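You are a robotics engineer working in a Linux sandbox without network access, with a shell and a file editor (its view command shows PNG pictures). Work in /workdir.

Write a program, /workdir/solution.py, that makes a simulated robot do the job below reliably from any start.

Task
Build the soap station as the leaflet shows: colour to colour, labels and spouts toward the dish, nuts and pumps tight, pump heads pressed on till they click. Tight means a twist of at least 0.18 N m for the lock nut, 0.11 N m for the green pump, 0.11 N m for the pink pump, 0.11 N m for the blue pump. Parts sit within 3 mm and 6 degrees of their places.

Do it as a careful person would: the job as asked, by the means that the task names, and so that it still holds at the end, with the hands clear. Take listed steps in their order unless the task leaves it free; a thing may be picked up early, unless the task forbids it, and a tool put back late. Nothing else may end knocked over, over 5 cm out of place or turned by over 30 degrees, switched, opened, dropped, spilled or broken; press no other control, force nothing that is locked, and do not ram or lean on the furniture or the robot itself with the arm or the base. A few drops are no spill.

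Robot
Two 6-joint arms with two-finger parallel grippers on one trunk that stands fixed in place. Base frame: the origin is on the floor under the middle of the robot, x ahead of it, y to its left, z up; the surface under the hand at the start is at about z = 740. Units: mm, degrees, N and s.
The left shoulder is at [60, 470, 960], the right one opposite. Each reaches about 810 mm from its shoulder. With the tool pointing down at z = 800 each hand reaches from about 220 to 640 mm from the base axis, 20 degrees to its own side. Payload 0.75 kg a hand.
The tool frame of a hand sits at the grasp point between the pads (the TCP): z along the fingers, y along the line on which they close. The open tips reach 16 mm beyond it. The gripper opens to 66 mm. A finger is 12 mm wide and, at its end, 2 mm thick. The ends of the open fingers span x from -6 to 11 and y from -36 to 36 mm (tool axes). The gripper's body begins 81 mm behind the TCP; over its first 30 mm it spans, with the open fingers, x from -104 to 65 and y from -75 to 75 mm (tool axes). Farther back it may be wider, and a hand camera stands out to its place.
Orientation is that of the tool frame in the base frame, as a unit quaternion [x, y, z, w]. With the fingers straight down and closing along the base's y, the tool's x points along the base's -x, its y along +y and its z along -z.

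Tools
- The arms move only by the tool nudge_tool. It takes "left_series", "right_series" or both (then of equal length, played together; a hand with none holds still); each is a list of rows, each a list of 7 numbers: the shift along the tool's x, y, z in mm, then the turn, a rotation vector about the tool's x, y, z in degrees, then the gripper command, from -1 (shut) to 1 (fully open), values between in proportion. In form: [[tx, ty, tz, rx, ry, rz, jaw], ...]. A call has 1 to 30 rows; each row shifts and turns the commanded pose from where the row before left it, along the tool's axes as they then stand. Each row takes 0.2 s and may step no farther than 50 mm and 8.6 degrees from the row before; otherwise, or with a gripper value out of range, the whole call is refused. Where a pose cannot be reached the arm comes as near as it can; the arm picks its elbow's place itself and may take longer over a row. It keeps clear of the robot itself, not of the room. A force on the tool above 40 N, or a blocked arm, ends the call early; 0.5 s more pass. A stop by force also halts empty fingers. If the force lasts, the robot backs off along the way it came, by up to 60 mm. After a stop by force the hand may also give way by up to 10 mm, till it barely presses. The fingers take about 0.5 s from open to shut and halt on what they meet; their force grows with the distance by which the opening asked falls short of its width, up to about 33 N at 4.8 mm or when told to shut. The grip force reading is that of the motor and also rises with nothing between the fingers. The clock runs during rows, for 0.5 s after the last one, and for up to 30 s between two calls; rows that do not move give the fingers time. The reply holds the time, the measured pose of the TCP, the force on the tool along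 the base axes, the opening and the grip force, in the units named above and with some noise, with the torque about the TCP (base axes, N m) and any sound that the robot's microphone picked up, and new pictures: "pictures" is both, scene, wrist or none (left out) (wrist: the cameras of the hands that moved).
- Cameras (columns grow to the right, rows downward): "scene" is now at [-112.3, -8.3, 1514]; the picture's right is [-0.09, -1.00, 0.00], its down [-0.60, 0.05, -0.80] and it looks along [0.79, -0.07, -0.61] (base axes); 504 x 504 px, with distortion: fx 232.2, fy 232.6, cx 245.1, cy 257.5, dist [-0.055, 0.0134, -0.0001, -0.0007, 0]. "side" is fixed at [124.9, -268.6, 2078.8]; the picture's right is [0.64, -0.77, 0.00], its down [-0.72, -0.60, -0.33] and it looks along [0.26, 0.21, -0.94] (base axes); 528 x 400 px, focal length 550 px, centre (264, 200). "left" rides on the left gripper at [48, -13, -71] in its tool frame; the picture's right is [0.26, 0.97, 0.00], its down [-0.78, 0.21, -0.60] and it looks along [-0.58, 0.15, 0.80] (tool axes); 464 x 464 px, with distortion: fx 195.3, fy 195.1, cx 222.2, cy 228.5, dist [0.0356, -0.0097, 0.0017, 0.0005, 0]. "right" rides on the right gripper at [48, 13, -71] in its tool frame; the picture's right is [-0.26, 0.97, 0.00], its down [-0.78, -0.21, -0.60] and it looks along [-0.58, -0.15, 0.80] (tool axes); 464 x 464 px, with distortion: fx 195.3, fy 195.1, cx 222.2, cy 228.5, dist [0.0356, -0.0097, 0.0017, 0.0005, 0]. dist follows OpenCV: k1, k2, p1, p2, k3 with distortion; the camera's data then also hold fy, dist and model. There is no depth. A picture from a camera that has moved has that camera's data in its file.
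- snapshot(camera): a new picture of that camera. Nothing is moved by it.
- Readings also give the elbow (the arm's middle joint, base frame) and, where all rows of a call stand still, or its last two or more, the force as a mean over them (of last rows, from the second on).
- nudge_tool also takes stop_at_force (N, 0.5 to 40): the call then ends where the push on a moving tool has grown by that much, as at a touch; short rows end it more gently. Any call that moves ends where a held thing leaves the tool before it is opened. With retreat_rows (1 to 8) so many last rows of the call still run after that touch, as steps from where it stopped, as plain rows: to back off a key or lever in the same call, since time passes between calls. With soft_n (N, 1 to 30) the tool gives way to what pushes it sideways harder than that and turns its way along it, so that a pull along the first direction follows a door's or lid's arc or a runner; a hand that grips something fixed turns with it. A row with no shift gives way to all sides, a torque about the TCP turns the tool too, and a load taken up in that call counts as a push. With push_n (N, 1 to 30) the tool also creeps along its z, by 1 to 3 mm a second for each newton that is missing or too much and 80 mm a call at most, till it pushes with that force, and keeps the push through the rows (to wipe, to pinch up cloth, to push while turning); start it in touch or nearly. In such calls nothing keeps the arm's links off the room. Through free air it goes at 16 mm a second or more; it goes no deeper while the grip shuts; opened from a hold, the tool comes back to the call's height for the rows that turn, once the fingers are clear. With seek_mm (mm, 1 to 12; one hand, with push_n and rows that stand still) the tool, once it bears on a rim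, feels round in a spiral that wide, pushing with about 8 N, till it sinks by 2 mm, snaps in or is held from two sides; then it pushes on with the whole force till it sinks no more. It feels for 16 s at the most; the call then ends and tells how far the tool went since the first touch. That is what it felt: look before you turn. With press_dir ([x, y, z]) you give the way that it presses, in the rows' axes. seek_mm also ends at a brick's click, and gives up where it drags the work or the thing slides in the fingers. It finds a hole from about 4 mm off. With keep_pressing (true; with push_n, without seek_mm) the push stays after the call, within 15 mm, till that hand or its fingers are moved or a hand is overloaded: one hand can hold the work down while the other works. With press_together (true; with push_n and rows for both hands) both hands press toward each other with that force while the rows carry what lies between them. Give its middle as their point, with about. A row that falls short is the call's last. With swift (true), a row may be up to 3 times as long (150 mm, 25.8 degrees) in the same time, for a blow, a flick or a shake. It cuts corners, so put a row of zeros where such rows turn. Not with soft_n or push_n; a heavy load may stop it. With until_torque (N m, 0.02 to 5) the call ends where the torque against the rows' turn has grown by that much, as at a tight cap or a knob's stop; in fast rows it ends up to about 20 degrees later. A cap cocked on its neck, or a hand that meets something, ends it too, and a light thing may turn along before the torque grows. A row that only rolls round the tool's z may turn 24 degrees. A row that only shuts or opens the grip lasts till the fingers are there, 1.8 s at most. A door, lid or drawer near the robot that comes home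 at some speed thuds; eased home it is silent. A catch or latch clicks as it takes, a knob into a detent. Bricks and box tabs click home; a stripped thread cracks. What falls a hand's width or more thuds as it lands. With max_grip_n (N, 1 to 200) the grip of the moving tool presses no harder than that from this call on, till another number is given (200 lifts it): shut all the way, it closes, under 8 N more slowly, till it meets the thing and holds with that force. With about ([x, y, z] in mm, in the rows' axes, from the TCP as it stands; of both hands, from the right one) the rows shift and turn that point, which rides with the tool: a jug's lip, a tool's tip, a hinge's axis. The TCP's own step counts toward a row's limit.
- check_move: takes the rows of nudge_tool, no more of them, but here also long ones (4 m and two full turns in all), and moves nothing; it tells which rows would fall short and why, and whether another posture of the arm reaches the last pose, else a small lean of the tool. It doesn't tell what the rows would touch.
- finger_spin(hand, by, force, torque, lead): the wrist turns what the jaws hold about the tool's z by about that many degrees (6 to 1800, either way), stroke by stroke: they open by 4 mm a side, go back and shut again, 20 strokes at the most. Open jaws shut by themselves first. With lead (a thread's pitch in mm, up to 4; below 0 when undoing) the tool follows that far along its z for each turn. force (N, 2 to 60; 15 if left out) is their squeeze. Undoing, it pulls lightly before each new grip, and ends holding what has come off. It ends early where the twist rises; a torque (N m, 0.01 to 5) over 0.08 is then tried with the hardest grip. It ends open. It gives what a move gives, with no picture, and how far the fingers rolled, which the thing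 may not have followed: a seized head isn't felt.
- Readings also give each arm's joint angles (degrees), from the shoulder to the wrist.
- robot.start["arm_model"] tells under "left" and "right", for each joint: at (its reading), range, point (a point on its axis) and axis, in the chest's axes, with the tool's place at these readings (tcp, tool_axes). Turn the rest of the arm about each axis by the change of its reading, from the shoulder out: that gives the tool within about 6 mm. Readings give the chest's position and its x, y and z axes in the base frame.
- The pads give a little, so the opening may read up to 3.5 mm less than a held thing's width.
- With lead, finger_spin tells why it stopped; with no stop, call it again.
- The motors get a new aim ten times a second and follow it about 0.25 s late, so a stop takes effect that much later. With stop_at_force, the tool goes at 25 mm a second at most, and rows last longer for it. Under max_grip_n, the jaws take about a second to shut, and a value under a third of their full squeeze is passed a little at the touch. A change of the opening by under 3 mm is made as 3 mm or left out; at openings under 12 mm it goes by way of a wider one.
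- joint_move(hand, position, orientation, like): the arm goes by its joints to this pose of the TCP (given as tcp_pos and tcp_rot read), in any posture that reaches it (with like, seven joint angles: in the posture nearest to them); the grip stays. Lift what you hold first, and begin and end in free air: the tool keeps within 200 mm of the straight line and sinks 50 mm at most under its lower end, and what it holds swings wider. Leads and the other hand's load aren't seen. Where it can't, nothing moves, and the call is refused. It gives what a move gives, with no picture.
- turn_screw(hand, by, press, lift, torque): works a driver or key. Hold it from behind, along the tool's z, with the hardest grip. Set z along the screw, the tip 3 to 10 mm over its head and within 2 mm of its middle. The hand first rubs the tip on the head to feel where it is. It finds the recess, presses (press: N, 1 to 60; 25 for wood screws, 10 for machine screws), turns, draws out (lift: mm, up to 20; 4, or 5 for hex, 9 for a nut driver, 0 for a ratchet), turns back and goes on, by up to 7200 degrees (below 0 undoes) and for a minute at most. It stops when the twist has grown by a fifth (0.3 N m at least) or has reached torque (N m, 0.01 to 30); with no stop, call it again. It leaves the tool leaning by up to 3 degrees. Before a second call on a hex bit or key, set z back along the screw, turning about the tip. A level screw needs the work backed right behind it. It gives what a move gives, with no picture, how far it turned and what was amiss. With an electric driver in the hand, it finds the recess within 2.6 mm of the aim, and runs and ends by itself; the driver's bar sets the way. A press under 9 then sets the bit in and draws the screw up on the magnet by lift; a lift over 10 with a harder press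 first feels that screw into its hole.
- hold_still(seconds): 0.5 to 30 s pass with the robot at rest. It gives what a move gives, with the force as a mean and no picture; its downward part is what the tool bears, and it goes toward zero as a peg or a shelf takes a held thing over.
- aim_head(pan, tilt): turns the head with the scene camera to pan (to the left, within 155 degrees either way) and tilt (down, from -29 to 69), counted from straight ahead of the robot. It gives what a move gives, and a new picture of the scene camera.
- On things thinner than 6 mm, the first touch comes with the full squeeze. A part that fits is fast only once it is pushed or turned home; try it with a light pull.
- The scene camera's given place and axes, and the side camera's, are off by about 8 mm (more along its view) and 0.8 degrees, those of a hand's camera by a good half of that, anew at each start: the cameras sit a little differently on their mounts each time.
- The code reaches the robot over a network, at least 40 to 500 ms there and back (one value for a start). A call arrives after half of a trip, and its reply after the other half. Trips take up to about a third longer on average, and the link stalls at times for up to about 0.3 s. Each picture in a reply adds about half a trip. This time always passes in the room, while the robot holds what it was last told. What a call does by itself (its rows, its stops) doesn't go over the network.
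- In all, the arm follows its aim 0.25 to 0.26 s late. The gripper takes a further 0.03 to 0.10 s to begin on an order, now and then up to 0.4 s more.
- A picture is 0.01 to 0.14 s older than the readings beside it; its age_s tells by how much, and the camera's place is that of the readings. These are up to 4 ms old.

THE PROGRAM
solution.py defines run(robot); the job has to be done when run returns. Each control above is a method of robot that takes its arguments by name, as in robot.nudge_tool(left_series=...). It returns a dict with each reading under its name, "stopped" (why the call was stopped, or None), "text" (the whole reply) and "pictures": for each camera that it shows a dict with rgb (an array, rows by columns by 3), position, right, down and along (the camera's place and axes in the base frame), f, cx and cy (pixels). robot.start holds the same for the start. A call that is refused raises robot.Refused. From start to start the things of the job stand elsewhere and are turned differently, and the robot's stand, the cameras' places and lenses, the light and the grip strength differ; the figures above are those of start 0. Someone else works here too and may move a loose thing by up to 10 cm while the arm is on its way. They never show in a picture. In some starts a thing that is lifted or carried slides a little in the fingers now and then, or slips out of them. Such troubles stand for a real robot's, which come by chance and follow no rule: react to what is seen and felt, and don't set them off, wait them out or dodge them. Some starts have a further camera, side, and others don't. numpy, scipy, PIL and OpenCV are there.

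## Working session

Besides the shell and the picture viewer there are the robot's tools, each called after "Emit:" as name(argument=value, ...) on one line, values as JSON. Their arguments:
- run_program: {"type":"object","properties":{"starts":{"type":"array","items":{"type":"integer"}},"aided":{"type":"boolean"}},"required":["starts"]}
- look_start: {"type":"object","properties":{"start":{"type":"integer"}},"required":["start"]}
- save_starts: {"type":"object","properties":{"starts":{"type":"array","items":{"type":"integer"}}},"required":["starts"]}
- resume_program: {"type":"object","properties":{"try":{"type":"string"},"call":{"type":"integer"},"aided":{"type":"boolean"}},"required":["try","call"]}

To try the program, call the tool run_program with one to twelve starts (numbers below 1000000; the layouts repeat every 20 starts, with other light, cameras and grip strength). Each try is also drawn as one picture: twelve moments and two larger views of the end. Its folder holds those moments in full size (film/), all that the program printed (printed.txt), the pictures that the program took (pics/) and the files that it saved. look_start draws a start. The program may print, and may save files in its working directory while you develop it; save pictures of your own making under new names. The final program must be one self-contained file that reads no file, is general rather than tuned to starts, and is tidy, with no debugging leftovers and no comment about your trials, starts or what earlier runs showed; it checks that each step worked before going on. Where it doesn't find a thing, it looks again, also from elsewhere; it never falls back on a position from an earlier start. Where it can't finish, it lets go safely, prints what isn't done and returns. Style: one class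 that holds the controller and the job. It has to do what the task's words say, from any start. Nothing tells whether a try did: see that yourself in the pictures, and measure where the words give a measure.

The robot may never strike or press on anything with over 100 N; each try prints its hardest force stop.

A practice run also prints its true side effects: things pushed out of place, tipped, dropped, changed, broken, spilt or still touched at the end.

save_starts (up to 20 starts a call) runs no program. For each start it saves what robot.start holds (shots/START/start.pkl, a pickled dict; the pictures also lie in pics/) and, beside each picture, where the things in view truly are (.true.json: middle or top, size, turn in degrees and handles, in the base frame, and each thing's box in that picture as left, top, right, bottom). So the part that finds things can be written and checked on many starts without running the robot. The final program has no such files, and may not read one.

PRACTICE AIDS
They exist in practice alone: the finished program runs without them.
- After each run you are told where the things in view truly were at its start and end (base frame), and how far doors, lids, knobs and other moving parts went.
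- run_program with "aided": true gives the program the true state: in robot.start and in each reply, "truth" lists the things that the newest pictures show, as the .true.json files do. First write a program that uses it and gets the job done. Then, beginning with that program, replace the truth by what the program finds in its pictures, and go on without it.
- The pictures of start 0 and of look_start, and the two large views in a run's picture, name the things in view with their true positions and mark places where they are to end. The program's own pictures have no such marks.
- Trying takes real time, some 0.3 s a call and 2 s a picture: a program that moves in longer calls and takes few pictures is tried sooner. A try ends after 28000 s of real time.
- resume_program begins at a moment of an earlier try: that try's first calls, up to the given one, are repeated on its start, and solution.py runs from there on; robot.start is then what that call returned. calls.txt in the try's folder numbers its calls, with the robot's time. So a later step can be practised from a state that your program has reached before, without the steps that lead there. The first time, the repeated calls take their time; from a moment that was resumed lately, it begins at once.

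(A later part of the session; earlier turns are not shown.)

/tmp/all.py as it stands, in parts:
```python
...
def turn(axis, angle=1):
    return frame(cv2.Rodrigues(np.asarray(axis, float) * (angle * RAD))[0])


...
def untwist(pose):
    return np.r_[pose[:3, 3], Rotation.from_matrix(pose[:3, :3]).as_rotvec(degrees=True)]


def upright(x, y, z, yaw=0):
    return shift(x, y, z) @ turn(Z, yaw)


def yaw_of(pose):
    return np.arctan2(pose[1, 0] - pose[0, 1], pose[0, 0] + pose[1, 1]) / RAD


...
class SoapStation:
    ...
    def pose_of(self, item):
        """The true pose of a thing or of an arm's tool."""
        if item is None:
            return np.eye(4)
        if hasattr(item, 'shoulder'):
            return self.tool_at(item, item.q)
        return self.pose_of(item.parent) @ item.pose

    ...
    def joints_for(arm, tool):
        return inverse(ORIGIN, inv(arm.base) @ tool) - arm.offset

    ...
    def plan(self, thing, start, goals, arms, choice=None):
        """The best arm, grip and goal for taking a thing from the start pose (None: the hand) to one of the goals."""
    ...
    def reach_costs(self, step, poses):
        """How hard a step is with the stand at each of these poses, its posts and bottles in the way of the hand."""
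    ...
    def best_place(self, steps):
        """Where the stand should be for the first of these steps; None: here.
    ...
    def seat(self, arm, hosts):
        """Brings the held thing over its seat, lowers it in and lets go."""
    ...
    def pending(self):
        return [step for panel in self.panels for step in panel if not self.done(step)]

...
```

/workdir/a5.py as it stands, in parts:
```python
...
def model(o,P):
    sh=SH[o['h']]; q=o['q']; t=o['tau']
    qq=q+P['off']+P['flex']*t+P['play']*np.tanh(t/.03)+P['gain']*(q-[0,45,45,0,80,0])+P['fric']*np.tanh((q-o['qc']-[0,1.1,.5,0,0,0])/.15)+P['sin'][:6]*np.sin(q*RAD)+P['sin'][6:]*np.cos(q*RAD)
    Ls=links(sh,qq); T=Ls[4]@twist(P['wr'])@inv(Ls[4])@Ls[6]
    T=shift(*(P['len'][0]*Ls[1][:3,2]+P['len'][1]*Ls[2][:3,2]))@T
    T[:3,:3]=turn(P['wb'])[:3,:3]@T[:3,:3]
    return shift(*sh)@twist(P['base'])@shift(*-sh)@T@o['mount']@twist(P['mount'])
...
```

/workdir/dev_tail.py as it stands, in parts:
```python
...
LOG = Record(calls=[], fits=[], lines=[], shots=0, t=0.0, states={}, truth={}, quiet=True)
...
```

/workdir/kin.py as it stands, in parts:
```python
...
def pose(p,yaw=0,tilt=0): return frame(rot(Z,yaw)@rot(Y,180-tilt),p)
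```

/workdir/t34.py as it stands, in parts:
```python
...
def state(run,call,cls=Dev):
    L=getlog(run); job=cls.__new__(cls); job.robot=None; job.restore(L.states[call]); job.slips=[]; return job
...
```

```bash
cd /workdir && cat src/d_arm.py; cat t43.py; cat t34.py; cat tr.py
```

```text
# ---------------------------------------------------------------- what an arm can do

JOINT_LOW, JOINT_HIGH = np.array([-120, -30, 18, -100, 12, -168]), np.array([120, 78, 150, 100, 122, 168])
STIFFNESS = np.array([43, 265, 227, 10.4, 37, 10.4]) * 1000 * RAD * RAD  # N mm of work per square degree
ARM_ERRORS = (0.6, 0.4, 0.4, 2.2, 2.2, 2.2, 4.5, 4.5, 7, 0.5, 0.5, 0.5, 5, 5, 6, 0.3, 0.3, 0.3)  # joints, camera, shoulder
STROKE, TORQUE_NOISE, UPRIGHT, DETOUR = 290.0, 0.035, np.eye(4), 8.0
SLIDES = (0, 0, 1), (0.1, 1.5, 1), (1, 5, 1), (4, 7, 12)  # share of a thing's slack, penalty on its fit, number of starts
FINGERS = {side: finger_model(side) for side in (-1, 1)}
PALM = shape([np.zeros((0, 21))], [box((-28, 28), (-78, 78), (-110, -64)), box((-108, -20), (-29, 29), (-138, -79)),
                                   box((20, 68), (-29, 29), (-94, -58)), box((-38, 38), (-38, 38), (-225, -105))])
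PLINTH = np.array([(190, y, z) for y in range(-600, 600, 5) for z in (810, 835)])  # the front edge of the robot's own stand
FOREARM_BODY = shape([np.zeros((0, 21))], [cylinder(0, 0, (-FOREARM, 30), 42)])


def sag(q):
    """How far the joints come to rest beyond their aims under the arm's weight."""
    return np.array([0, 0.45 + 1.2 * np.sin(q[1] * RAD), 0.55, 0, 0, 0])


def friction(q):
    """How far an aim has to lead before its joint moves."""
    return np.array([0.26, 0.4 + 0.5 * np.sin(q[1] * RAD), 0.42, 0.1, 0.13, 0.25])


def effort(q):
    """How awkward a posture is; infinite beyond the joints' limits."""
    room = np.minimum(q - JOINT_LOW, JOINT_HIGH - q)
    cost = (np.maximum(1 - room / (10, 10, 27, 60, 25, 30), 0) ** 2) @ (1, 1, 6, 2, 2, 2) + np.abs(q[..., 5]) / 300
    return np.where(room.min(-1) < 0, np.inf, cost + np.maximum(30 - q[..., 2], 0) ** 2 / 12)


def pointing(point, yaw, tilt=0.0, lean=0.0):
    """The tool at a point, fingers down, its camera looking toward yaw, its fingers tilted that way too."""
    return upright(*point, yaw) @ turn(X, lean) @ turn(Y, 180 - tilt)


def pinch(point, yaw, tilt=0.0):
    """The tool's pose for holding with the ends of the pads, the fingertips reaching down to a point."""
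    rise = 6 * abs(np.cos(tilt * RAD)) + 9.8 * max(np.sin(tilt * RAD), 0)
    return pointing(point + rise * Z, yaw, tilt) @ shift(z=6 - TIP)


def withdrawn(tool, height, back=0):
    """A tool pose moved away from a grip: up to back mm along the fingers, then as nearly upward as the plane between them allows."""
    back = min(back, height)
    return shift(*(height - back) * unit(Z - tool[:3, 1] * tool[2, 1])) @ tool @ shift(z=-back)


def fingers_at(width):
    return [(model, shift(y=side * width / 2)) for side, model in FINGERS.items()]


def hand_at(tool, width):
    return [(model, tool @ pose) for model, pose in fingers_at(width)] + [(PALM, tool)]


def eased(steps):
    """The shares of a way after each row, with a gentle start and end."""
    sizes = np.r_[0.4, np.ones(max(int(np.ceil(steps - 0.8)), 0)), 0.4] if steps > 0.4 else np.ones(1)
    return np.cumsum(sizes) / sizes.sum()


def gap_to(points, bodies, limit):
    """The least distance, up to limit, between points and bodies, given as (model, pose)."""
    for model, pose in bodies:
        ends = place(pose, model.corners)
        near = points[points[:, 2] > ends[:, 2].min() - limit]
        near = near[((near > ends.min(0) - limit) & (near < ends.max(0) + limit)).all(1)]
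        if len(near):
            limit = min(limit, distances(model.planes, place(inv(pose), near)).min())
        if limit < -5:
            break
    return limit


def crowding(tool, width, points, least=0.0, back=0):
    """How near the hand comes to these points on its way down to a tool pose; infinite if nearer than least."""
    gap = gap_to(points, [body for z in (0, 15, 40, 70) for body in hand_at(withdrawn(tool, z, back), width + 8)], 6)
    return np.inf if gap < least else 3 * (1 - gap / 6) ** 2 + 2 * max(-1.5 - gap, 0)


def apart(first, second):
    """How far the stand's feet lie apart at two of its poses."""
    return norm((place(first, STAND_FEET) - place(second, STAND_FEET))[:, :2], axis=1).max()


def grips(width, low, yaws, at=(0, 0), tilts=range(-40, 51, 10), cost=0.0):
    """Ways to hold a thing, in its frame: across this width, with the fingertips low mm above its foot."""
    return [Record(pose=pinch(np.array([*at, low]), yaw, tilt), width=width, tilt=tilt, cost=cost, back=0) for yaw in yaws for tilt in tilts]


def long_grips(width, low):
    return [grip for x in (0, -30, 30) for grip in grips(width, low, LENGTHWISE, (x, 0), cost=abs(x) / 30)]


def tall_grips(width, low):
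    """Ways to hold a tall round thing; those cost more in which the hand's camera sees it end on."""
    return [grip for tilt in ANY_TILT for grip in grips(width, low, ROUND, tilts=[tilt], cost=max(2.5 - abs(tilt + 34) / 9, 0))]


def side_grips(width, height, cost, step=10):
    """Ways to hold a lying thing across its axis, this far along it."""
    return [Record(pose=upright(0, 0, height, yaw) @ turn(Y, 180 - tilt) @ shift(z=5 - TIP), width=width, tilt=tilt, cost=cost, back=0)
            for yaw in range(0, 360, step) for side in (-1, 1) for tilt in side * np.arange(50, 131, 20)]


def rim_grips(thickness, radius, cost):
    """Ways to hold a lying disc by its faces, the fingertips reaching in to this radius, even under something."""
    return [Record(pose=upright(0, 0, thickness / 2, yaw) @ turn(X, side) @ shift(z=-radius - TIP), width=thickness, tilt=90, cost=cost, back=35)
            for yaw in range(0, 360, 5) for side in (-90, 90)]


def handling(lift, entry, home, ways, poses=(UPRIGHT,), rest=0.0, twist=0.0, travel=0.0, makeshifts=(), plain=0.52, seeks=0, firmness=1.0):
    """lift: the rise that frees a thing; entry, home and rest: how far above its seat it meets its opening, is surely
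    in it and comes to lie; poses: how it may stand or lie on a floor; twist and travel: what its thread takes;
    makeshifts: grips that serve only to move it to a better place; plain: the share of its outline that must show;
    seeks: how often the hand may feel round with it; firmness: how far it is trusted not to slide in the fingers."""
    play = (0.4, 0.4, 2.5, 0.3, 0.3, 0.5) if twist else (0.8, 0.8, 2.5, 1.5, 1.5, 6) if rest else (1.2, 1.2, 0.4, 0.3, 0.3, 1.5)
    return Record(lift=lift, entry=entry, home=home, rest=rest, twist=twist, travel=travel, grips=ways, poses=poses,
                  makeshifts=makeshifts, plain=plain, seeks=seeks, firmness=firmness, play=play)


def lying(radius):
    return shift(z=radius) @ turn(Y, 90)


ROUND, LENGTHWISE, ANY_TILT = range(0, 360, 15), (0, 180), range(-120, 121, 10)
KINDS = {
    'dish': handling(30, 6, 1.2, long_grips(44, 7.5), plain=0.68, seeks=2),
    'grid': handling(30, 11.8, 2.4, long_grips(36, 12.5)),
    'bottle': handling(35, 20, 2.5, tall_grips(22, 88), [UPRIGHT, lying(21.85)], firmness=0.35,
                       makeshifts=side_grips(43.7, 30, 2, 90) + side_grips(43.7, 55, 1.5, 90)),
    'bar': handling(40, 27.5, 2.5, long_grips(37.8, 0), [UPRIGHT, shift(z=12)]),
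    'nut': handling(30, 14, 11.2, grips(24.6, 3, ROUND, tilts=ANY_TILT), [UPRIGHT, lying(12.3)], rest=7.7, twist=0.18, travel=2200),
    'pump': handling(95, 15.3, 11, tall_grips(30, 3), [shift(z=74), lying(15)], rest=6, twist=0.11, travel=720,
                     makeshifts=side_grips(15, 27.5, 2) + side_grips(5, -28, 3) + side_grips(5, -60, 3.5) + rim_grips(18.4, 8.5, 2.5)),
    'head': handling(30, 11, 7.9, grips(22.8, 3, (-120, -105, -90, -75, -60))
                     + grips(22.8, 3, (60, 75, 90, 105, 120), cost=0.5), rest=5.5, seeks=2),
}
STAND_GRIPS = [grip for x in (-103, -82, -57, -28, 0, 28, 57, 82, 103) for grip in grips(59.7, 20, LENGTHWISE, (x, ROW), cost=abs(x) / 110)]
STAND_GRIPS += [grip for x in (-100, 100) for grip in grips(40, 20, (-90, 90), (x, ROW), cost=1.5)]


def kind_of(name):
    return None if name.endswith('tray') else next((KINDS[word] for word in name.split() if word in KINDS), None)


def leaflet_steps(pockets, pumps):
    """The leaflet's panels, each a list of steps, with seats in the stand's frame; hosts are what a thing goes onto.

    pockets tells where each colour goes, pumps in which order the pumps are taken.
    """
    def step(action, name, x, y, z, *hosts):
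        return Record(action=action, name=name, seat=shift(x, y, z), hosts=hosts, costs=None, stuck=[], tries=0, mishaps=0, checked=False)

    return [[step('put', 'dish', 0, -34, 12)],
            [step('put', 'grid', 0, -34, 16, 'dish')],
            [step('put', colour + ' bottle', x, ROW, 12) for colour, x in pockets.items()],
            [step('put', 'bar', 0, ROW, 97, *(colour + ' bottle' for colour in pockets))],
            [step(action, f'nut {k + 1}', x, ROW, BAR_TOP) for action in ('put', 'screw') for k, x in enumerate(POSTS)],
            [step(action, colour + ' pump', pockets[colour], ROW, 109, colour + ' bottle') for colour in pumps for action in ('put', 'screw')],
            [step(action, colour + ' head', x, ROW, 136, colour + ' pump')
             for actions in (('put', 'press'), ('turn',)) for colour, x in pockets.items() for action in actions]]
from t34 import *
import sys
job=state(sys.argv[1],int(sys.argv[2])); LOG.quiet=False
job.make_room=lambda arm:None
def stop(*a,**k): raise SystemExit
job.travel=stop
t=time.process_time()
try: job.put(job.pending()[0])
except SystemExit: pass
except Trouble as e: print(e)
print('cpu %.1f'%(time.process_time()-t))
from dev import *
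import sys
def state(run,call,cls=Dev):
    L=getlog(run); job=cls.__new__(cls); job.robot=None; job.restore(L.states[call]); job.slips=[]; return job
def culprit(job,arm,tool,width,thing):
    out=[]
    for n,t in job.things.items():
        if t is thing: continue
        P=place(job.pose_of(t),t.model.skin); fr=[arm.base@l for l in links(ORIGIN,job.joints_for(arm,tool)+arm.offset)]
        for part,B in (('fingers',hand_at(tool,width+8)[:2]),('palm',hand_at(tool,width+8)[2:]),('forearm',[(FOREARM_BODY,fr[3])]),('way',[b for z in (15,40,70) for b in hand_at(withdrawn(tool,z),width+8)])):
            g=gap_to(P,B,6)
            if g<5: out.append('%s-%s %.1f'%(part,n,g))
    return out
def explain(job,step,top=8):
    T=job.things; d=T[step.name]; out=[]
    for arm in job.arms:
        for g in d.kind.grips:
            for yaw in range(0,360,d.model.period or 45):
                goal=T['stand'].pose@step.seat@turn(Z,yaw)
                c=job.awkwardness(arm,(d.pose@g.pose)[None],d.kind.lift)[0],job.awkwardness(arm,(goal@g.pose)[None],job.headroom(d))[0]
                if sum(c)<12: out.append((sum(c)+g.cost,arm,g,goal,c))
    for c,arm,g,goal,cs in sorted(out,key=lambda o:o[0])[:top]: print(arm.name,g.tilt,g.pose[:2,3].round(),np.round(cs,1),culprit(job,arm,d.pose@g.pose,g.width,d),culprit(job,arm,goal@g.pose,g.width,d))
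if __name__=='__main__':
    job=state('025_start122',60); job.things['stand'].pose=upright(407.1,80.6,740,88.1); explain(job,job.pending()[0])
    job=state('025_start128',56); job.things['stand'].pose=upright(488.4,78.9,740,-90.5); explain(job,job.pending()[0])
    job=state('025_start128',434); job.things['stand'].pose=upright(506,77.5,740,90); explain(job,job.pending()[0])
import sys,re
run=sys.argv[1]; a=int(sys.argv[2]) if len(sys.argv)>2 else 0; b=int(sys.argv[3]) if len(sys.argv)>3 else 99999; mode=sys.argv[4] if len(sys.argv)>4 else ''
out=[]
for l in open(f'/workdir/runs/{run}/trace.txt'):
    w=l.split()
    if not w: continue
    if not w[0].isdigit(): out.append(l.rstrip()[:160]); continue
    if not a<=int(w[0])<=b or 'stops so far' in l: continue
    t=' '.join(w[2:]); t=re.sub(r'-?\d+\.\d*(e-?\d+)?',lambda m:('%.2f'%float(m[0]) if 'share' in t[:m.start()][-7:] or 'torque' in t or 'twist' in t else '%.1f'%float(m[0])).replace('.0 ',' '),t); t=re.sub(r'-?0\.0\b','0',t).replace('[ ','[').replace(' ]',']'); t=re.sub(r'\.0\b','',t)
    if w[2]=='fit' and (' ok ' in t and 'f' not in mode or 'fingers' in t): continue
    if w[2] in('locate','label') and int(w[0])<30: continue
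    if 's' in mode and w[2] not in ('TROUBLE','STOPPED','truth','relay','drag','plan','twist','confirm','REFUSED','cpu','locate'): continue
    if w[2]=="sunk" and out and "v" not in mode: out[-1]+=' >'+t[5:].strip('[]').split()[2]; continue
    if w[2]=='lag' and 'v' not in mode: out[-1]+=' '+t[4:]; continue
    if w[2]=="roll" and out and "v" not in mode: out[-1]+=' %s:%s'%(w[3].split('.')[0],w[5][:4]); continue
    out.append(w[0]+' '+t[:150])
print('\n'.join(out))
```

```bash
cd /workdir && python tr.py 037_start228 0 600 s | grep -v "fit " | cut -c1-170 | head -90
```

```text
30 locate green head share 0.78 n 204 [469.9 322.5 742.9 -0.1 0 -24.9] 0
30 locate pink head share 0.71 n 221 [469.7 396.6 744.3 -0.1 0 -23.8] 0
30 locate blue head share 0.89 n 226 [469.2 470.1 742.5 -0.1 0 -25.1] 0
30 locate green pump share 0.81 n 287 [533.8 378.8 817.6 0 -0.1 0.7] 0
30 locate pink pump share 0.81 n 270 [534 304.6 818 -0.1 -0.1 -0.9] 0
30 locate blue pump share 0.86 n 243 [533.5 452.9 817.4 -0.1 0.1 1.1] 0
30 locate parts tray share 0.95 n 397 [573 -172.6 736.7 -0.1 0.1 0.3] 0
30 locate bar share 0.93 n 1248 [572.7 -243.2 755.9 0 0 0.2] 0
30 locate dish share 0.94 n 346 [521.6 -97 745.7 1.2 -0.3 0] 0
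30 locate grid share 0.83 n 551 [522.2 -171.4 744.4 -0.3 0 0.3] 0
30 locate nut 1 share 0.79 n 193 [663.6 -104.2 744.2 0.3 -0.1 0.2] 0
30 locate nut 2 share 0.73 n 189 [650.8 -185 743.9 0 0 -0.1] 0
33 drag left 40 40 [100 41.4] 28 [596.9 107.6 740 0 0 123.9] [533.4 86.5 740 0 0 76.7] [525.4 16.4 740 0 0 0]
49 drag left 40 59.7 [-21.6 35] 15 [544.4 95.6 740 -0.2 0 107.3] [533.4 86.5 740 0 0 71.5] [525.4 16.4 740 0 0 0]
67 drag right 40 59.7 [-109.4 35] 21 [531.8 93.2 740.4 0 0 83.8] [533.4 86.5 740 0 0 26.9] [525.4 16.4 740 0 0 0]
84 drag left 30 40 [-100 40] 40 [526.9 90.1 740 -0.1 0 57.5] [525.4 16.4 740 0 0 0] [525.4 16.4 740 0 0 0]
103 locate bottle tray share 0.78 n 150 [570.6 374.8 737 0.3 0 -0.1] 0
103 locate parts tray share 0.91 n 108 [568.6 -173.8 737.3 -0.2 0.1 0] 0
103 locate stand share 0.92 n 2219 [546.9 106.3 740.3 -0.2 0.1 25.1] 0
103 drag left 50 59.7 [-89.7 35] 18 [546.9 106.3 740 0 0 25.1] [525.4 16.4 740 0 0 0] [525.4 16.4 740 0 0 0]
118 plan dish 3.5 right 40
120 TROUBLE the dish is not where it was
132 locate bottle tray share 0.54 n 23 [572.4 370 739.5 0.1 0.2 -180] 0
132 locate parts tray share 0.92 n 296 [567.2 -172.8 737.3 -0.1 0.1 -0.3] 0
132 locate dish share 0.95 n 323 [555.3 -120.5 745.6 0.4 -0.7 -0.7] 0
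132 truth drip dish [6.3 -149.3 4 -8]
132 plan dish 7.2 right 40
150 STOPPED nudge_tool stopped in row 2 (right hand): it sank and bears again, or is held from two sides; the commanded pose is now the measured one
169 truth drip dish [1.3 -33.5 12 0]
173 confirm dish share 0.57 [0.2 1.3 0.5 -0.5 -0.1 0.2] share 0.73 [9.7 0.4 3.4 -5.3 -0.4 0.5]
178 confirm dish share 0.67 [0.3 1 0.5 -0.6 -0.1 0.1] share 0.71 [-0.2 -0.3 3 -6.1 -0.2 0.1]
178 truth drip dish [1.3 -33.5 12 0]
178 plan grid 4.6 right 40
248 truth drip grid [1.3 -33.5 16 0]
252 confirm grid share 0.69 [1.1 1.1 0.3 0.2 0.1 -0.2] share 0.71 [1.1 2.2 0.1 2.8 0.3 -0.1]
252 truth drip grid [1.3 -33.5 16 0]
252 drag left 30 40 [-100 40] 42 [527.5 25.2 740 0 0.1 7.7] [533.4 116.4 740 0 0 84.1] [470.4 124.4 740 0 0 90]
273 locate bottle tray share 0.76 n 256 [570.5 373.9 739.1 0.3 -0.2 -0.3] 0
273 locate parts tray share 0.78 n 52 [568.6 -177.5 737.2 -0.4 0.3 -0.2] 0
273 locate stand share 0.83 n 1665 [534.6 94.2 740.1 -0.1 0 27.1] 0
273 drag right 40 59.7 [-109.4 35] 36 [534.6 94.2 740 0 0 27.1] [470.4 124.4 740 0 0 90] [470.4 124.4 740 0 0 90]
294 locate bottle tray share 0.83 n 143 [568.2 371.9 739.5 0 0.5 -0.2] 0
294 locate parts tray share 0.88 n 88 [565.1 -176.1 737.7 -0.2 0 -0.1] 0
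294 locate stand share 0.82 n 1553 [544.5 74.7 740 -0.1 -0.1 71.3] 0
294 drag left 30 40 [100 40] 24 [544.5 74.7 740 0 0 71.3] [470.4 124.4 740 0 0 90] [470.4 124.4 740 0 0 90]
313 drag left 10 59.7 [1.7 35] 2 [478.8 124.4 740 0 0 91.8] [470.4 124.4 740 0 0 90] [470.4 124.4 740 0 0 90]
328 plan green bottle 0.8 left 10
353 truth green pump bottle [-58.4 34 12 0]
353 plan pink bottle 0.5 left 0
383 truth pink pump bottle [-0.4 35 12 0]
383 plan blue bottle 0.4 left 10
405 truth blue pump bottle [57.6 35 12 0]
408 confirm green bottle share 0.80 [-0.5 -1.1 0.1 -0.2 -0.2 0.5] share 0.80 [-0.8 -0.8 0.1 0.1 0.1 1]
408 confirm pink bottle share 0.73 [0 -0.5 0.2 -0.2 0.1 -0.8] share 0.78 [0.1 -0.1 0.3 0 0 -0.9]
408 confirm blue bottle share 0.83 [1.7 -0.1 0.2 0.1 -0.4 -0.1] share 0.85 [2.2 0.4 0.5 0.4 -0.8 -0.6]
408 truth blue pump bottle [57.6 35 12 0]
408 plan bar 6.5 right -40
433 truth lock bar [-0.4 35 97 0]
437 confirm bar share 0.81 [0.4 0.2 0.7 0.2 0 -0.2] share 0.81 [0.4 0.2 0.7 0.3 0 -0.2]
437 truth lock bar [-0.4 35 97 0]
437 plan nut 1 4.1 right 40
461 truth lock nut [-105.8 36.7 113 -130]
461 truth lock nut [-319.9 -163.9 4 -168]
461 relay nut 2 7.2 right 30 24.6 [467.7 -114.5 744 0 0 111.1]
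477 truth lock nut [-105.8 36.7 113 -130]
477 truth lock nut [-240.7 12.4 4 -57]
477 relay nut 2 9.3 right -30 24.6 [444.7 -26.6 740 0 0 -146.4]
493 truth lock nut [-105.8 36.7 113 -130]
493 truth lock nut [-150 31.3 0 46]
493 TROUBLE the right arm has no clear way
505 locate bottle tray share 0.72 n 105 [569 377.1 739 0 0.3 0.3] 0
505 locate parts tray share 0.96 n 249 [568.7 -172.1 736.2 0.2 0 0] 0
505 locate nut 2 share 0.73 n 178 [446.4 -23.8 740 0.1 -0.1 -0.2] 0
505 truth lock nut [-105.8 36.7 113 -130]
505 truth lock nut [-150 31.3 0 46]
505 TROUBLE the right arm has no clear way
516 locate bottle tray share 0.75 n 72 [569.4 375.6 739.2 0.2 0.6 -0.1] 0
516 locate parts tray share 0.95 n 192 [567.8 -171.3 737.4 0.3 0.1 0.1] 0
516 locate nut 2 share 0.76 n 189 [446.2 -23.5 739.6 0.1 -0.1 0.1] 0
516 truth lock nut [-105.8 36.7 113 -130]
516 truth lock nut [-150 31.3 0 46]
516 TROUBLE the right arm has no clear way
527 locate bottle tray share 0.45 n 26 [559.8 384.3 738.9 -0.1 0.2 -19.1] 0
527 locate parts tray share 0.96 n 225 [567.9 -171.1 737.2 0.1 0.1 0] 0
527 locate nut 2 share 0.66 n 162 [446.6 -23.4 739.6 0.1 0 0.1] 0
527 truth lock nut [-105.8 36.7 113 -130]
527 truth lock nut [-150 31.3 0 46]
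527 TROUBLE the right arm has no clear way
538 locate bottle tray share 0.35 n 23 [564.4 346.1 740.4 -0.3 -0.2 -175.4] 0
538 locate parts tray share 0.95 n 194 [568.1 -171.4 736.8 0.2 0 0] 0
```

```bash
cd /workdir && cat src/e_core.py
```

```text
class Trouble(Exception):
    """A step did not work."""


class SoapStation:
    """Keeps an estimate of the arms' errors and of where the things are, moves the arms, and does the job."""

    # ------------------------------------------------------------ the estimate

    def __init__(self, robot):
        self.robot, self.things, self.trays, self.rng = robot, {}, [], np.random.default_rng(0)
        self.panels, self.unexplored, self.clicks, self.misses = [], TALLEST, 0, 0
        self.cov = np.zeros((0, 0))
        self.jitter = self.reserve(np.zeros(6))
        self.arms = [self.make_arm(name, side) for name, side in (('left', 1), ('right', -1))]
        self.read(robot.start)
        for arm in self.arms:
            arm.aim = arm.q - sag(arm.q)

    def reserve(self, sigmas):
        """Makes room in the covariance for further unknowns, and tells their indices."""
        first = len(self.cov)
        self.cov = np.pad(self.cov, (0, len(sigmas)))
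        self.cov[first:, first:] = np.diag(np.square(sigmas))
        return np.arange(first, len(self.cov))

    def make_arm(self, name, side):
        start = self.robot.start
        shoulder = np.array([60.0, 470.0 * side, 0]) + start['chest position']
        sigmas = np.array(ARM_ERRORS)
        if side > 0:
            sigmas[[12, 13, 17]] = 0  # the left shoulder fixes the frame in which things are told
        return Record(name=name, side=side, shoulder=shoulder, base=shift(*shoulder), offset=np.zeros(6),
                      mount=inv(self.tcp(start, name)) @ make_view(start['pictures'][name]).pose,
                      slot=self.reserve(sigmas), lead=np.zeros(6), jaw=1.0, held=None)

    def add_thing(self, name, pose, sigmas):
        """Takes a thing to lie loose at this pose, with these deviations along and about the base's axes."""
        slot = self.things[name].slot if name in self.things else self.reserve(np.zeros(6))
        thing = self.things.setdefault(name, Record(name=name, model=model_of(name), kind=kind_of(name), slot=slot, slips=[]))
        thing.seat, thing.turned, thing.twist, thing.clicked, thing.least = None, 0.0, 0.0, False, 0.48
        self.assume(thing, None, pose, sigmas, frame(pose[:3, :3].T))
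        return thing

    def assume(self, thing, parent, pose, sigmas, about=np.eye(4)):
        """Starts afresh on where a thing is: at this pose, in the frame of a parent thing, a hand or the base."""
        thing.parent, thing.pose = parent, pose
        self.renew(thing.slot, 0)
        self.cov[np.ix_(thing.slot, thing.slot)] = spread(sigmas, about)

    def renew(self, slot, sigmas):
        self.cov[slot, :] = self.cov[:, slot] = 0
        self.cov[slot, slot] = np.square(sigmas)

    def loosen(self, slot, sigmas):
        self.cov[slot, slot] += np.square(sigmas)

    def pose_of(self, item):
        """The true pose of a thing or of an arm's tool."""
        if item is None:
            return np.eye(4)
        if hasattr(item, 'shoulder'):
            return self.tool_at(item, item.q)
        return self.pose_of(item.parent) @ item.pose

    @staticmethod
    def tool_at(arm, q):
        return arm.base @ forward(ORIGIN, q + arm.offset)

    @staticmethod
    def joints_for(arm, tool):
        return inverse(ORIGIN, inv(arm.base) @ tool) - arm.offset

    def dependence(self, item):
        """The small motions of a thing or tool, in the base frame, that a unit of each unknown makes."""
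        if item is None:
            return np.zeros((6, len(self.cov)))
        if hasattr(item, 'shoulder'):
            h = self.dependence(None)
            h[:, item.slot[:6]] = adjoint(item.base) @ jacobian(ORIGIN, item.q + item.offset)
            h[:, item.slot[12:]] = adjoint(item.base)
            h[:, self.jitter] = adjoint(self.pose_of(item))
        else:
            h = self.dependence(item.parent)
            h[:, item.slot] = adjoint(self.pose_of(item))
        return h

    def match(self, view, model, pose, dependence, behind=(), doubt=0.0, starts=1):
        """Fits a model, expected at pose, to a hand's picture; doubt is a further covariance of that pose."""
        arm = view.arm
        camera = self.pose_of(arm) @ arm.mount
        h = dependence - self.dependence(arm)
        h[:, arm.slot[6:12]] -= adjoint(camera)
        h = adjoint(inv(pose)) @ h
        expected, cov = inv(camera) @ pose, h @ self.cov @ h.T + spread((0.15,) * 6) + doubt
        fit = best_fit(view, model, expected, cov, [(other, inv(camera) @ at) for other, at in behind], starts)
        fit.h, fit.prior, fit.away = h, cov, untwist(inv(expected) @ fit.pose)
        return fit

    def absorb(self, fit, least):
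        """Corrects the estimate by a fit if that is convincing; a fit is lost if the picture speaks against it."""
        fit.good = fit.share >= least and fit.count >= 14 and fit.off < 5
        fit.lost = not fit.good and fit.shown >= 28
        if fit.good:
            gain = self.cov @ fit.h.T @ inv(np.eye(6) + fit.info @ (fit.prior + spread((0.02 * norm(fit.away),) * 6)))
            self.correct(gain @ (fit.info @ fit.away + fit.pull))
            self.cov -= gain @ fit.info @ fit.h @ self.cov
            self.cov = (self.cov + self.cov.T) / 2
        return fit

    def correct(self, change):
        for arm in self.arms:
            arm.offset = arm.offset + change[arm.slot[:6]]
            arm.mount = arm.mount @ twist(change[arm.slot[6:12]])
            arm.base = arm.base @ twist(change[arm.slot[12:]])
        for thing in self.things.values():
            thing.pose = thing.pose @ twist(change[thing.slot])

    def see(self, view, thing, least=0.5, fixed=False):
        """Measures a thing in the newest picture, allowing that it has crept or slid if it then fits clearly better."""
        known, best = (view, thing.model, self.pose_of(thing), self.dependence(thing), self.bodies(thing)), Record(score=-np.inf)
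        held = hasattr(thing.parent, 'shoulder')
        for share, penalty, starts in SLIDES[:1 if fixed else 3 + held]:
            penalty *= thing.kind.firmness if held else 1
            if best.score < 21 - penalty:
                fit = self.match(*known, share * self.slack(thing), starts)
                fit.score, fit.slid = merit(fit) - penalty, share
                best = max(best, fit, key=lambda fit: fit.score)
        if best.share >= least:
            self.cov[np.ix_(thing.slot, thing.slot)] += best.slid * self.slack(thing)
        return self.absorb(best, least)

    def watch(self, view, *things):
        """Measures these things in a picture; the stand must not be lost from two pictures running."""
        fits = [self.see(view, thing, thing.least) for thing in things]
        if things[0] is self.things['stand']:
            self.misses = (self.misses + 1) * fits[0].lost
            if self.misses > 1:
                raise Trouble('the stand is not where it was')
        return fits

    def slack(self, thing):
        """The covariance of the ways in which a thing may have slid: in the fingers, on its seat or on the table."""
        if hasattr(thing.parent, 'shoulder'):
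            return spread((3, 0.3, 3, 1, 5, 3), inv(thing.pose) @ shift(z=10))
        if thing.parent is not None:
            return spread(thing.kind.play)
        return spread((5, 5, 0.5, 0.3, 0.3, 4), frame(thing.pose[:3, :3].T))

    def see_fingers(self, view):
        """Measures where the camera sits on the hand, from the outline of the open fingers."""
        arm, bare = view.arm, Record(**{**vars(view), 'covered': 0 * view.covered})
        edges = [np.c_[place(pose, model.edges[:, :3]), model.edges[:, 3:]] for model, pose in fingers_at(arm.width)]
        both = shape(edges, [box((0, 1), (0, 1), (100, 101))])
        return self.absorb(self.match(bare, both, self.pose_of(arm), self.dependence(arm)), 0.75)

    def cover(self, view):
        """Marks the part of a hand's picture that its fingers hide."""
        height, width = view.covered.shape
        uv = np.stack(np.meshgrid(np.arange(1.5, width, 4), np.arange(1.5, height, 4)), -1)
        ends, mask = 150 * rays(view, uv), False
        for model, pose in fingers_at(view.arm.width):
            camera = inv(pose) @ view.arm.mount
            mask = mask | hidden(model.planes, place(camera, ends), camera[:3, 3], 1.5)
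        view.covered = cv2.resize(mask.reshape(uv.shape[:2]).astype(np.float32), (width, height))

    # ------------------------------------------------------------ moving

    @staticmethod
    def tcp(reply, name):
        return frame(Rotation.from_quat(reply[name + '_tcp_rot']).as_matrix(), reply[name + '_tcp_pos'])

    def read(self, reply):
        for arm in self.arms:
            arm.q = inverse(arm.shoulder, self.tcp(reply, arm.name))
            arm.width = reply[arm.name + '_grip_width']
        self.clicks += any(word in reply.get('heard', '') for word in ('snap', 'click'))
        self.reply = reply

    def play(self, arm, aims, look=False, may_stop=False, **options):
        """Sends the arm's aim through these joint angles, one a row, and returns a picture if asked to look."""
        rows, at = [], forward(ORIGIN, arm.aim)
        for aim in [*aims, aims[-1]]:
            goal = forward(ORIGIN, aim)
            step = untwist(inv(at) @ goal)
            count = int(max(norm(step[:3]) / 49, norm(step[3:]) / 8.5)) + 1
            for left in range(count, 0, -1):
                step = untwist(inv(at) @ goal) / left
                rows.append([*map(float, step), arm.jaw])
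                at = at @ twist(step)
        arm.aim = aims[-1]
        for first in range(0, len(rows), 30):
            view = self.nudge(arm, rows[first:first + 30], look and first + 30 >= len(rows), **options)
            if self.reply['stopped']:
                arm.aim, arm.lead = arm.q, np.zeros(6)
                if not may_stop:
                    raise Trouble(f'the {arm.name} arm was stopped: {self.reply["stopped"]}')
                break
        return view

    def nudge(self, arm, rows, look, **options):
        self.read(self.robot.nudge_tool(**{arm.name + '_series': rows}, pictures='wrist' if look else 'none', **options))
        if not look:
            return None
        view = make_view(self.reply['pictures'][arm.name])
        view.arm, view.q = arm, arm.q
        self.cover(view)
        self.renew(self.jitter, (0.2, 0.2, 0.2, 0.08, 0.08, 0.08))
        self.loosen(arm.slot[:6], 0.015)
        if arm.held:
            self.cov[np.ix_(arm.held.slot, arm.held.slot)] += 0.002 * self.slack(arm.held)
        return view

    def follow(self, arm, path, look=False, push=None, loads=None, **options):
        """Moves through joint angles, each aim leading its joint by the friction.

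        With push (N) it expects contact at the end; loads are forces and torques to be exerted along the way.
        """
        aims, aim, last, moved = [], arm.aim, arm.q, np.zeros(6, bool) | (loads is not None)
        for q in path:
            moving = np.abs(q - last) > 0.04
            last = np.where(moving, q, last)
            arm.lead = np.where(moving, np.sign(q - (path[len(aims) - 1] if aims else arm.q)), arm.lead)
            moved |= moving
            aim = np.where(moved, last - sag(q) + arm.lead * friction(q), aim)
            aims.append(aim)
        if loads is not None:
            aims = [aim + self.strain(arm, q, *load) for aim, q, load in zip(aims, path, loads)]
        if push is not None:
            strain = self.strain(arm, path[-1], push)
            aims += [aim + strain * share for share in eased(norm(push) / 3)]
        view = self.play(arm, aims, look, **options)
        if push is None and loads is None:
            rest, band = arm.q - sag(arm.q), friction(arm.q)
            arm.aim = np.where(moved, 0.3 * arm.aim + 0.7 * (rest + arm.lead * band), np.clip(arm.aim, rest - band, rest + band))
        return view

    def strain(self, arm, q, force, torque=ORIGIN):
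        """The lead of the aims that makes the tool push with this force (N) and torque (N mm)."""
        motion = adjoint(inv(shift(*self.tool_at(arm, q)[:3, 3])) @ arm.base) @ jacobian(ORIGIN, q + arm.offset)
        return motion.T @ np.r_[force, torque * RAD] / STIFFNESS

    def line(self, arm, start, goal, pace=25.0):
        """The joint angles along a straight way, at pace mm a row."""
        step = untwist(inv(start) @ goal)
        shares = eased(max(norm(step[:3]) / pace, norm(step[3:]) / min(7, pace / 2)))
        return [self.joints_for(arm, start @ twist(step * share)) for share in shares]

    def swing(self, arm, start, goal, pace):
        """The joint angles along an even way between two postures."""
        tools = [forward(ORIGIN, start + (goal - start) * share) for share in np.linspace(0, 1, 7)]
        steps = np.array([untwist(inv(a) @ b) for a, b in zip(tools, tools[1:])])
        rows = 6 * max(norm(steps[:, :3], axis=1).max() / pace, norm(steps[:, 3:], axis=1).max() / 8)
        return [start + (goal - start) * share for share in eased(rows)]

    def slide(self, arm, goal, pace=25.0, **options):
        return self.follow(arm, self.line(arm, self.pose_of(arm), goal, pace), **options)

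    def relax(self, arm):
        """Takes the strain off the joints, so that the hand stays where it is when it lets go."""
        arm.lead = np.zeros(6)
        self.play(arm, [arm.aim + (arm.q - sag(arm.q) - arm.aim) * share for share in (0.4, 0.8, 1)])

    def look(self, arm):
        return self.play(arm, [arm.aim], look=True)

    def set_jaws(self, arm, width, look=False, **options):
        arm.jaw = float(np.clip(width / 33 - 1, -1, 1))
        return self.play(arm, [arm.aim], look, **options)

    # ------------------------------------------------------------ keeping clear

    def bodies(self, *but):
        return [(thing.model, self.pose_of(thing)) for thing in self.things.values() if all(thing is not other for other in but)]

    def obstacles(self, *but):
        return np.vstack([place(pose, model.skin) for model, pose in self.bodies(*but)] + [PLINTH])

    def clearance(self, arm, q, points, width, limit=20.0, laden=True):
        """The least distance, up to limit, of hand, forearm and load from points and table."""
        frames = [arm.base @ link for link in links(ORIGIN, q + arm.offset)]
        bodies = hand_at(frames[6], width) + ([(arm.held.model, frames[6] @ arm.held.pose)] if arm.held and laden else [])
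        height = min(place(pose, model.corners)[:, 2].min() for model, pose in bodies) - self.floor_at(frames[6][:3, 3])
        return gap_to(points, bodies + [(FOREARM_BODY, frames[3])], min(limit, height - self.unexplored))

    def raised(self, arm, q, level):
        """A posture with the tool as at q but no lower than level, drawn toward the shoulder as far as need be."""
        tool = self.tool_at(arm, q)
        tool[2, 3] = max(tool[2, 3], level)
        inward = unit((arm.shoulder - tool[:3, 3]) * (1, 1, 0))
        for pull in range(0, 200, 10):
            above = self.joints_for(arm, shift(*inward * pull) @ tool)
            if above[2] > min(q[2], 32) - 0.1:
                break
        above[5] = q[5] + wrap(above[5] - q[5])
        return np.clip(above, np.minimum(q, JOINT_LOW), np.maximum(q, JOINT_HIGH))

    def rise(self, arm, height, pace=12.0, **options):
        """Draws the hand up, straight as far as its reach allows."""
        goal = withdrawn(self.pose_of(arm), height)
        path = list(itertools.takewhile(lambda q: q[2] > 14, self.line(arm, self.pose_of(arm), goal, pace)))
        last = path[-1] if path else arm.q
        return self.follow(arm, path + self.swing(arm, last, self.raised(arm, last, goal[2, 3]), pace), **options)

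    def travel(self, arm, goal, look=False, margin=14.0):
        """Goes to a tool pose in free air, by the lowest way that keeps clear of everything."""
        end = self.joints_for(arm, goal)
        points, width = self.obstacles(arm.held), arm.width if arm.held else max(arm.width, 33 * (arm.jaw + 1))
        ends = [(self.tool_at(arm, q)[:3, 3], self.clearance(arm, q, points, width)) for q in (arm.q, end)]

        def spare(q):
            at = self.tool_at(arm, q)[:3, 3]
            needed = min(margin, *(gap - 1.5 + 0.15 * norm(at - point) for point, gap in ends))
            return self.clearance(arm, q, points, width, margin) - needed

        best = None
        for level in range(770 if arm.held else 890, 1080, 30):
            stops = [arm.q, self.raised(arm, arm.q, level), self.raised(arm, end, level), end]
            legs = [(a, b) for a, b in zip(stops, stops[1:]) if np.abs(a - b).max() > 0.05] or [(arm.q, end)]
            least = min(spare(q) for a, b in legs for q in self.swing(arm, a, b, 14))
            if best is None or least > best[0]:
                best = least, legs
            if least >= 0:
                break
        if best[0] < -margin / 2:
            raise Trouble(f'the {arm.name} arm has no clear way')
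        pace, pause = (25, 2) if arm.held else (44, 0)
        path = [q for a, b in best[1] for q in self.swing(arm, a, b, pace) + [b] * pause]
        return self.follow(arm, path, look)

    def park(self, arm):
        self.travel(arm, pointing(arm.shoulder + (250, 40 * arm.side, 70), 0))

    def make_room(self, arm):
        for other in self.arms:
            if other is not arm and norm(self.pose_of(other)[:2, 3] - other.shoulder[:2]) > 300:
                self.park(other)

    def viewpoint(self, arm, target, distance, yaw, tilt, lean=0.0):
        """The tool pose from which the hand's camera shows a point in the free part of its picture."""
        tool = pointing(ORIGIN, yaw, tilt, lean)
        return shift(*target - place(tool, arm.mount[:3, 3] + distance * unit((-0.33, 0.08 * arm.side, 0.94)))) @ tool
```

```bash
cd /workdir && cat > t45.py <<'E'
from t34 import *
for call in (461,477,493):
    job=state('037_start228',call); LOG.quiet=False
    st=job.pending()[0]; th=job.things[st.name]; stand=job.things['stand']
    print(call, st.name, st.tries, untwist(stand.pose).round(), untwist(th.pose).round(), 'cost', job.reach_costs(st, stand.pose[None]), 'best', None if job.best_place(job.pending()) is None else untwist(job.best_place(job.pending())).round())
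    goals=[job.pose_of(stand)@st.seat@turn(Z,y) for y in range(0,360,th.model.period or 15)]
    print(' period',th.model.period,'seat',goals[0][:3,3].round())
    for arm in job.arms:
        w=job.plan(th,None,goals,[arm]); print(' put only',arm.name,w.cost, getattr(getattr(w,'grip',None),'tilt',None))
        w=job.plan(th,th.pose,[th.pose],[arm]); print(' take only',arm.name,w.cost, getattr(getattr(w,'grip',None),'tilt',None))
        w=job.plan(th,th.pose,goals,[arm]); print(' both',arm.name,w.cost)
E
python t45.py; cat src/g_fasten.py | sed -n 1,60p
```

```text
461 nut 2 0 [472. 126. 740.  -0.   0.  91.] [ 651. -185.  744.    0.    0.   -0.] cost [8.76] best None
 period 0 seat [434. 232. 845.]
 put only left 1.1792202829619818 -20
 take only left inf None
 both left inf
 put only right inf None
 take only right 0.809243327697059 30
 both right inf
477 nut 2 1 [472. 127. 740.   0.   0.  91.] [ 469. -113.  744.    6.   -5.  111.] cost [8.76] best None
 period 0 seat [434. 232. 845.]
 put only left 1.1816631220995124 -20
 take only left inf None
 both left inf
 put only right inf None
 take only right 0.1329488459583908 0
 both right inf
493 nut 2 2 [472. 126. 740.   0.   0.  91.] [ 448.  -24.  738.    6.   -2. -146.] cost [5.28] best None
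 period 0 seat [434. 232. 845.]
 put only left 1.179742575464998 -20
 take only left inf None
 both left inf
 put only right inf None
 take only right 2.3822330731177295 40
 both right inf
    # ------------------------------------------------------------ screwing and pressing

    def accesses(self, points, action):
        """The ways in which the fingertips may come down on each of these points, tilted away from a shoulder."""
        most, usual = (6, 3) if action == 'screw' else (30, 15)
        for arm, tilt in itertools.product(self.arms, np.linspace(0, most, 5)):
            outward = np.tile(np.eye(4), (len(points), 1, 1))
            outward[:, :3, :3] = Rotation.from_rotvec(np.outer(bearing((points - arm.shoulder).T) * RAD, Z)).as_matrix()
            outward[:, :3, 3] = points
            tools = outward @ pointing(ORIGIN, 0, tilt) @ shift(z=-TIP)
            yield Record(arm=arm, tilt=tilt, tools=tools, cost=self.awkwardness(arm, tools, 10) + (tilt / usual) ** 2)

    def access(self, point, action):
        """The best arm for working down on a point, and its tool's pose, told from that point."""
        way = min(self.accesses(point[None], action), key=lambda way: way.cost[0])
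        if way.cost[0] == np.inf:
            raise Trouble('no arm reaches that far')
        self.make_room(way.arm)
        return way.arm, shift(*-point) @ way.tools[0]

    def roll(self, arm, angle, step=24.0, look=False, **options):
        """Turns the last joint alone; tells the torque that it then bears, and whether it was stopped."""
        count, aim = int(abs(angle) / step) + 1, arm.aim + angle * np.eye(6)[5]
        view = self.nudge(arm, [[0, 0, 0, 0, 0, float(angle / count), arm.jaw]] * count, look, **options)
        torque = -np.dot(self.reply[arm.name + '_ft_torque'], self.tcp(self.reply, arm.name)[:3, 2])
        stopped, arm.aim = self.reply['stopped'], arm.q if self.reply['stopped'] else aim
        if stopped:
            view = self.play(arm, [np.r_[aim[:5], arm.q[5]]], look)
        note('roll', arm.q[5].round(1), 'torque %.3f' % torque, arm.width)
        return Record(torque=torque * np.sign(angle), stopped=stopped, view=view)

    def screw(self, thing):
        """Runs a nut or pump down its thread by strokes of the wrist, and tightens it."""
        stand, kind = self.things['stand'], thing.kind
        arm, tool = self.access(place(self.pose_of(stand), (*thing.seat[:2, 3], BAR_TOP)), 'screw')
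        width, watch, frictions = kind.grips[0].width, [stand, self.things['bar'], thing], [0.11]
        push, met = 0, thing.turned > 0.8 * kind.travel

        def goal(height=0.0):
            axis = place(self.pose_of(stand), (*thing.pose[:2, 3], BAR_TOP + 13))
            pose = shift(*axis + height * Z) @ tool @ shift(z=8.5 - 0.25 * angle_between(tool[:3, 2], -Z))
            return pose @ turn(Z, -STROKE / 2 - self.joints_for(arm, pose)[5]) @ shift(x=-1)

        arm.jaw = (width + 13) / 33 - 1
        self.watch(self.travel(arm, goal(55), look=True), *watch)
        self.steer(arm, lambda: goal(32), watch, tolerance=1.5)
        for stroke in range(14):
            self.steer(arm, goal, watch, 8 * Z, tolerance=1.0, tries=3, leeway=9)
            self.level(arm, goal()[2, 3])
            self.set_jaws(arm, 0)
            note('stroke', stroke, arm.name, 'left', self.off_seat(thing)[:3], untwist(inv(goal()) @ self.pose_of(arm)), arm.width)
            if abs(arm.width - width + 1) > 3:
                raise Trouble(f'the {thing.name} is not in the fingers')
            load = max(push, 2 * (thing.turned < 200))
            if load:
                self.lower(arm, 1, 3, load)
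            yaw = yaw_of(self.pose_of(stand))
            if met:
                self.tighten(arm, thing, np.mean(frictions))
            if thing.twist < 0.5 * kind.twist and arm.width > 15:
```

```bash
cd /workdir && cat > t45.py <<'E'
from t34 import *
for call,spot in ((477,upright(467.7,-114.5,744,111.1)),(493,upright(444.7,-26.6,740,-146.4))):
    job=state('037_start228',call); LOG.quiet=False
    st=job.pending()[0]; th=job.things[st.name]; stand=job.things['stand']
    goals=[job.pose_of(stand)@st.seat@turn(Z,y) for y in range(0,360,th.model.period or 15)]
    est=th.pose
    for name,p in (('planned',spot),('upright',upright(*est[:2,3],spot[2,3],yaw_of(est))),('est',est)):
        w=job.plan(th,p,goals,job.arms); print(call,name,w.cost, w.cost<99 and (w.arm.name,w.grip.tilt,job.joints_for(w.arm,p@w.grip.pose).round()))
E
python t45.py; grep -n "def inspect" -A22 src/g_survey.py; grep -n "def search" -A40 src/g_survey.py
```

```text
477 planned 6.073638387570942 ('left', 40, array([-55.,  77.,  34.,   1.,  27.,  -1.]))
477 upright 7.352445831388425 ('left', 40, array([-55.,  77.,  34.,  -0.,  27.,  -1.]))
477 est inf False
493 planned 6.6345489274373115 ('left', 50, array([ -66.,   75.,   45.,   58.,   55., -102.]))
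493 upright inf False
493 est inf False
110:    def inspect(self, thing):
111-        """Makes sure of where a thing is, and searches for it if it is not where it was."""
112-        centre, views, seen = place(self.pose_of(thing), thing.model.centre), [], 0
113-        for view in self.look_round(self.nearest_arm(centre), centre, 5, (220, 300)):
114-            views.append(view)
115-            fit = self.see(view, thing, 0.5 if thing.kind else 0.6)
116-            seen += fit.good
117-            if seen >= 2 and 2 * seen > len(views):
118-                return
119-        self.search(thing.name, centre, views)
120-
121-    def find_stand(self):
122-        """Finds the stand, the colours of its pockets and the leaflet with the head's camera."""
123-        hues = np.array([HUE[colour][:3] for colour in COLOURS])
124-        for pan, tilt in ((0, 50), (15, 42), (-15, 42), (0, 58), (35, 50), (-35, 50)):
125-            self.read(self.robot.aim_head(pan=pan, tilt=tilt))
126-            view = make_view(self.reply['pictures']['scene'])
127-            stand = self.locate('stand', [view], (480, 8 * pan), 400, 4, 12)
128-            if stand.share < 0.55:
129-                continue
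130-            spots = place(inv(view.pose) @ stand.pose, [(x, ROW, 25) for x in POCKETS])
131-            tints = lookup(blurred(view, 1.0), pixels(view, spots)[None])[0] @ hues.T
132-            order = max(itertools.permutations(range(3)), key=lambda order: tints[range(3), order].sum())
73:    def search(self, name, centre, views=()):
74-        """Finds a thing in these pictures, else in new ones, taken round centre and then ever farther from it."""
75-        kind, stand = kind_of(name), self.things['stand'].pose[:3, 3]
76-        cell, least = (2, kind.plain) if kind else (3, 0.55)
77-        spots = [centre] * (1 + bool(views)) + [centre + 190 * heading(angle) for angle in (90, -90, 180, 0, 135, -135, 45, -45)]
78-        for spot in spots:
79-            spot = np.r_[spot[:2], TABLE + 25]
80-            views = self.posed(views or list(self.look_round(self.nearest_arm(spot), spot, 5, (270, 330))))
81-            for tray in self.trays if views and self.panels else ():
82-                fit = self.locate(tray.name, views, tray.pose[:3, 3], 30, 3)
83-                tray.pose = fit.pose if fit.share > 0.65 and fit.count > 200 else tray.pose
84-            fits = [self.locate(name, views, spot, 170, cell)] if views else []
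85-            if fits and kind and name in self.things and fits[0].share < least + 0.15 and norm(spot - stand) < 220:
86-                fits += [self.locate(name, views, stand, 130, raised=raised) for raised in STAND_LEVELS]
87-            fit = max((fit for fit in fits if fit.count > 60), key=lambda fit: fit.share, default=None)
88-            if fit and fit.share > least:
89-                thing = self.add_thing(name, fit.pose, fit.sigmas)
90-                if name.endswith('bottle'):
91-                    self.find_label(thing, views)
92-                return thing
93-            views = ()
94-        raise Trouble(f'the {name} is not to be found')
95-
96-    def labels(self, bottle, views):
97-        """For each of a bottle's four faces, how much speaks for its bearing the label."""
98-        hue, pose = HUE[bottle.name.split()[0]], self.pose_of(bottle)
99-        return np.array([label_evidence(self.posed(views), pose @ turn(Z, yaw), hue, self.bodies(bottle)) for yaw in range(0, 360, 90)])
100-
101-    def find_label(self, bottle, views):
102-        """Turns the estimate of a bottle so that its front is the face with the label."""
103-        evidence, centre = self.labels(bottle, views), place(self.pose_of(bottle), bottle.model.centre)
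104-        for _ in range(3):
105-            if np.diff(np.sort(evidence))[-1] < 0.6:
106-                evidence += self.labels(bottle, list(self.look_round(self.nearest_arm(centre), centre, 3)))
107-        note('label', bottle.name, evidence)
108-        self.assume(bottle, bottle.parent, bottle.pose @ turn(Z, 90 * evidence.argmax()), (2, 2, 1, 0.5, 0.5, 2))
109-
110-    def inspect(self, thing):
111-        """Makes sure of where a thing is, and searches for it if it is not where it was."""
112-        centre, views, seen = place(self.pose_of(thing), thing.model.centre), [], 0
113-        for view in self.look_round(self.nearest_arm(centre), centre, 5, (220, 300)):
```

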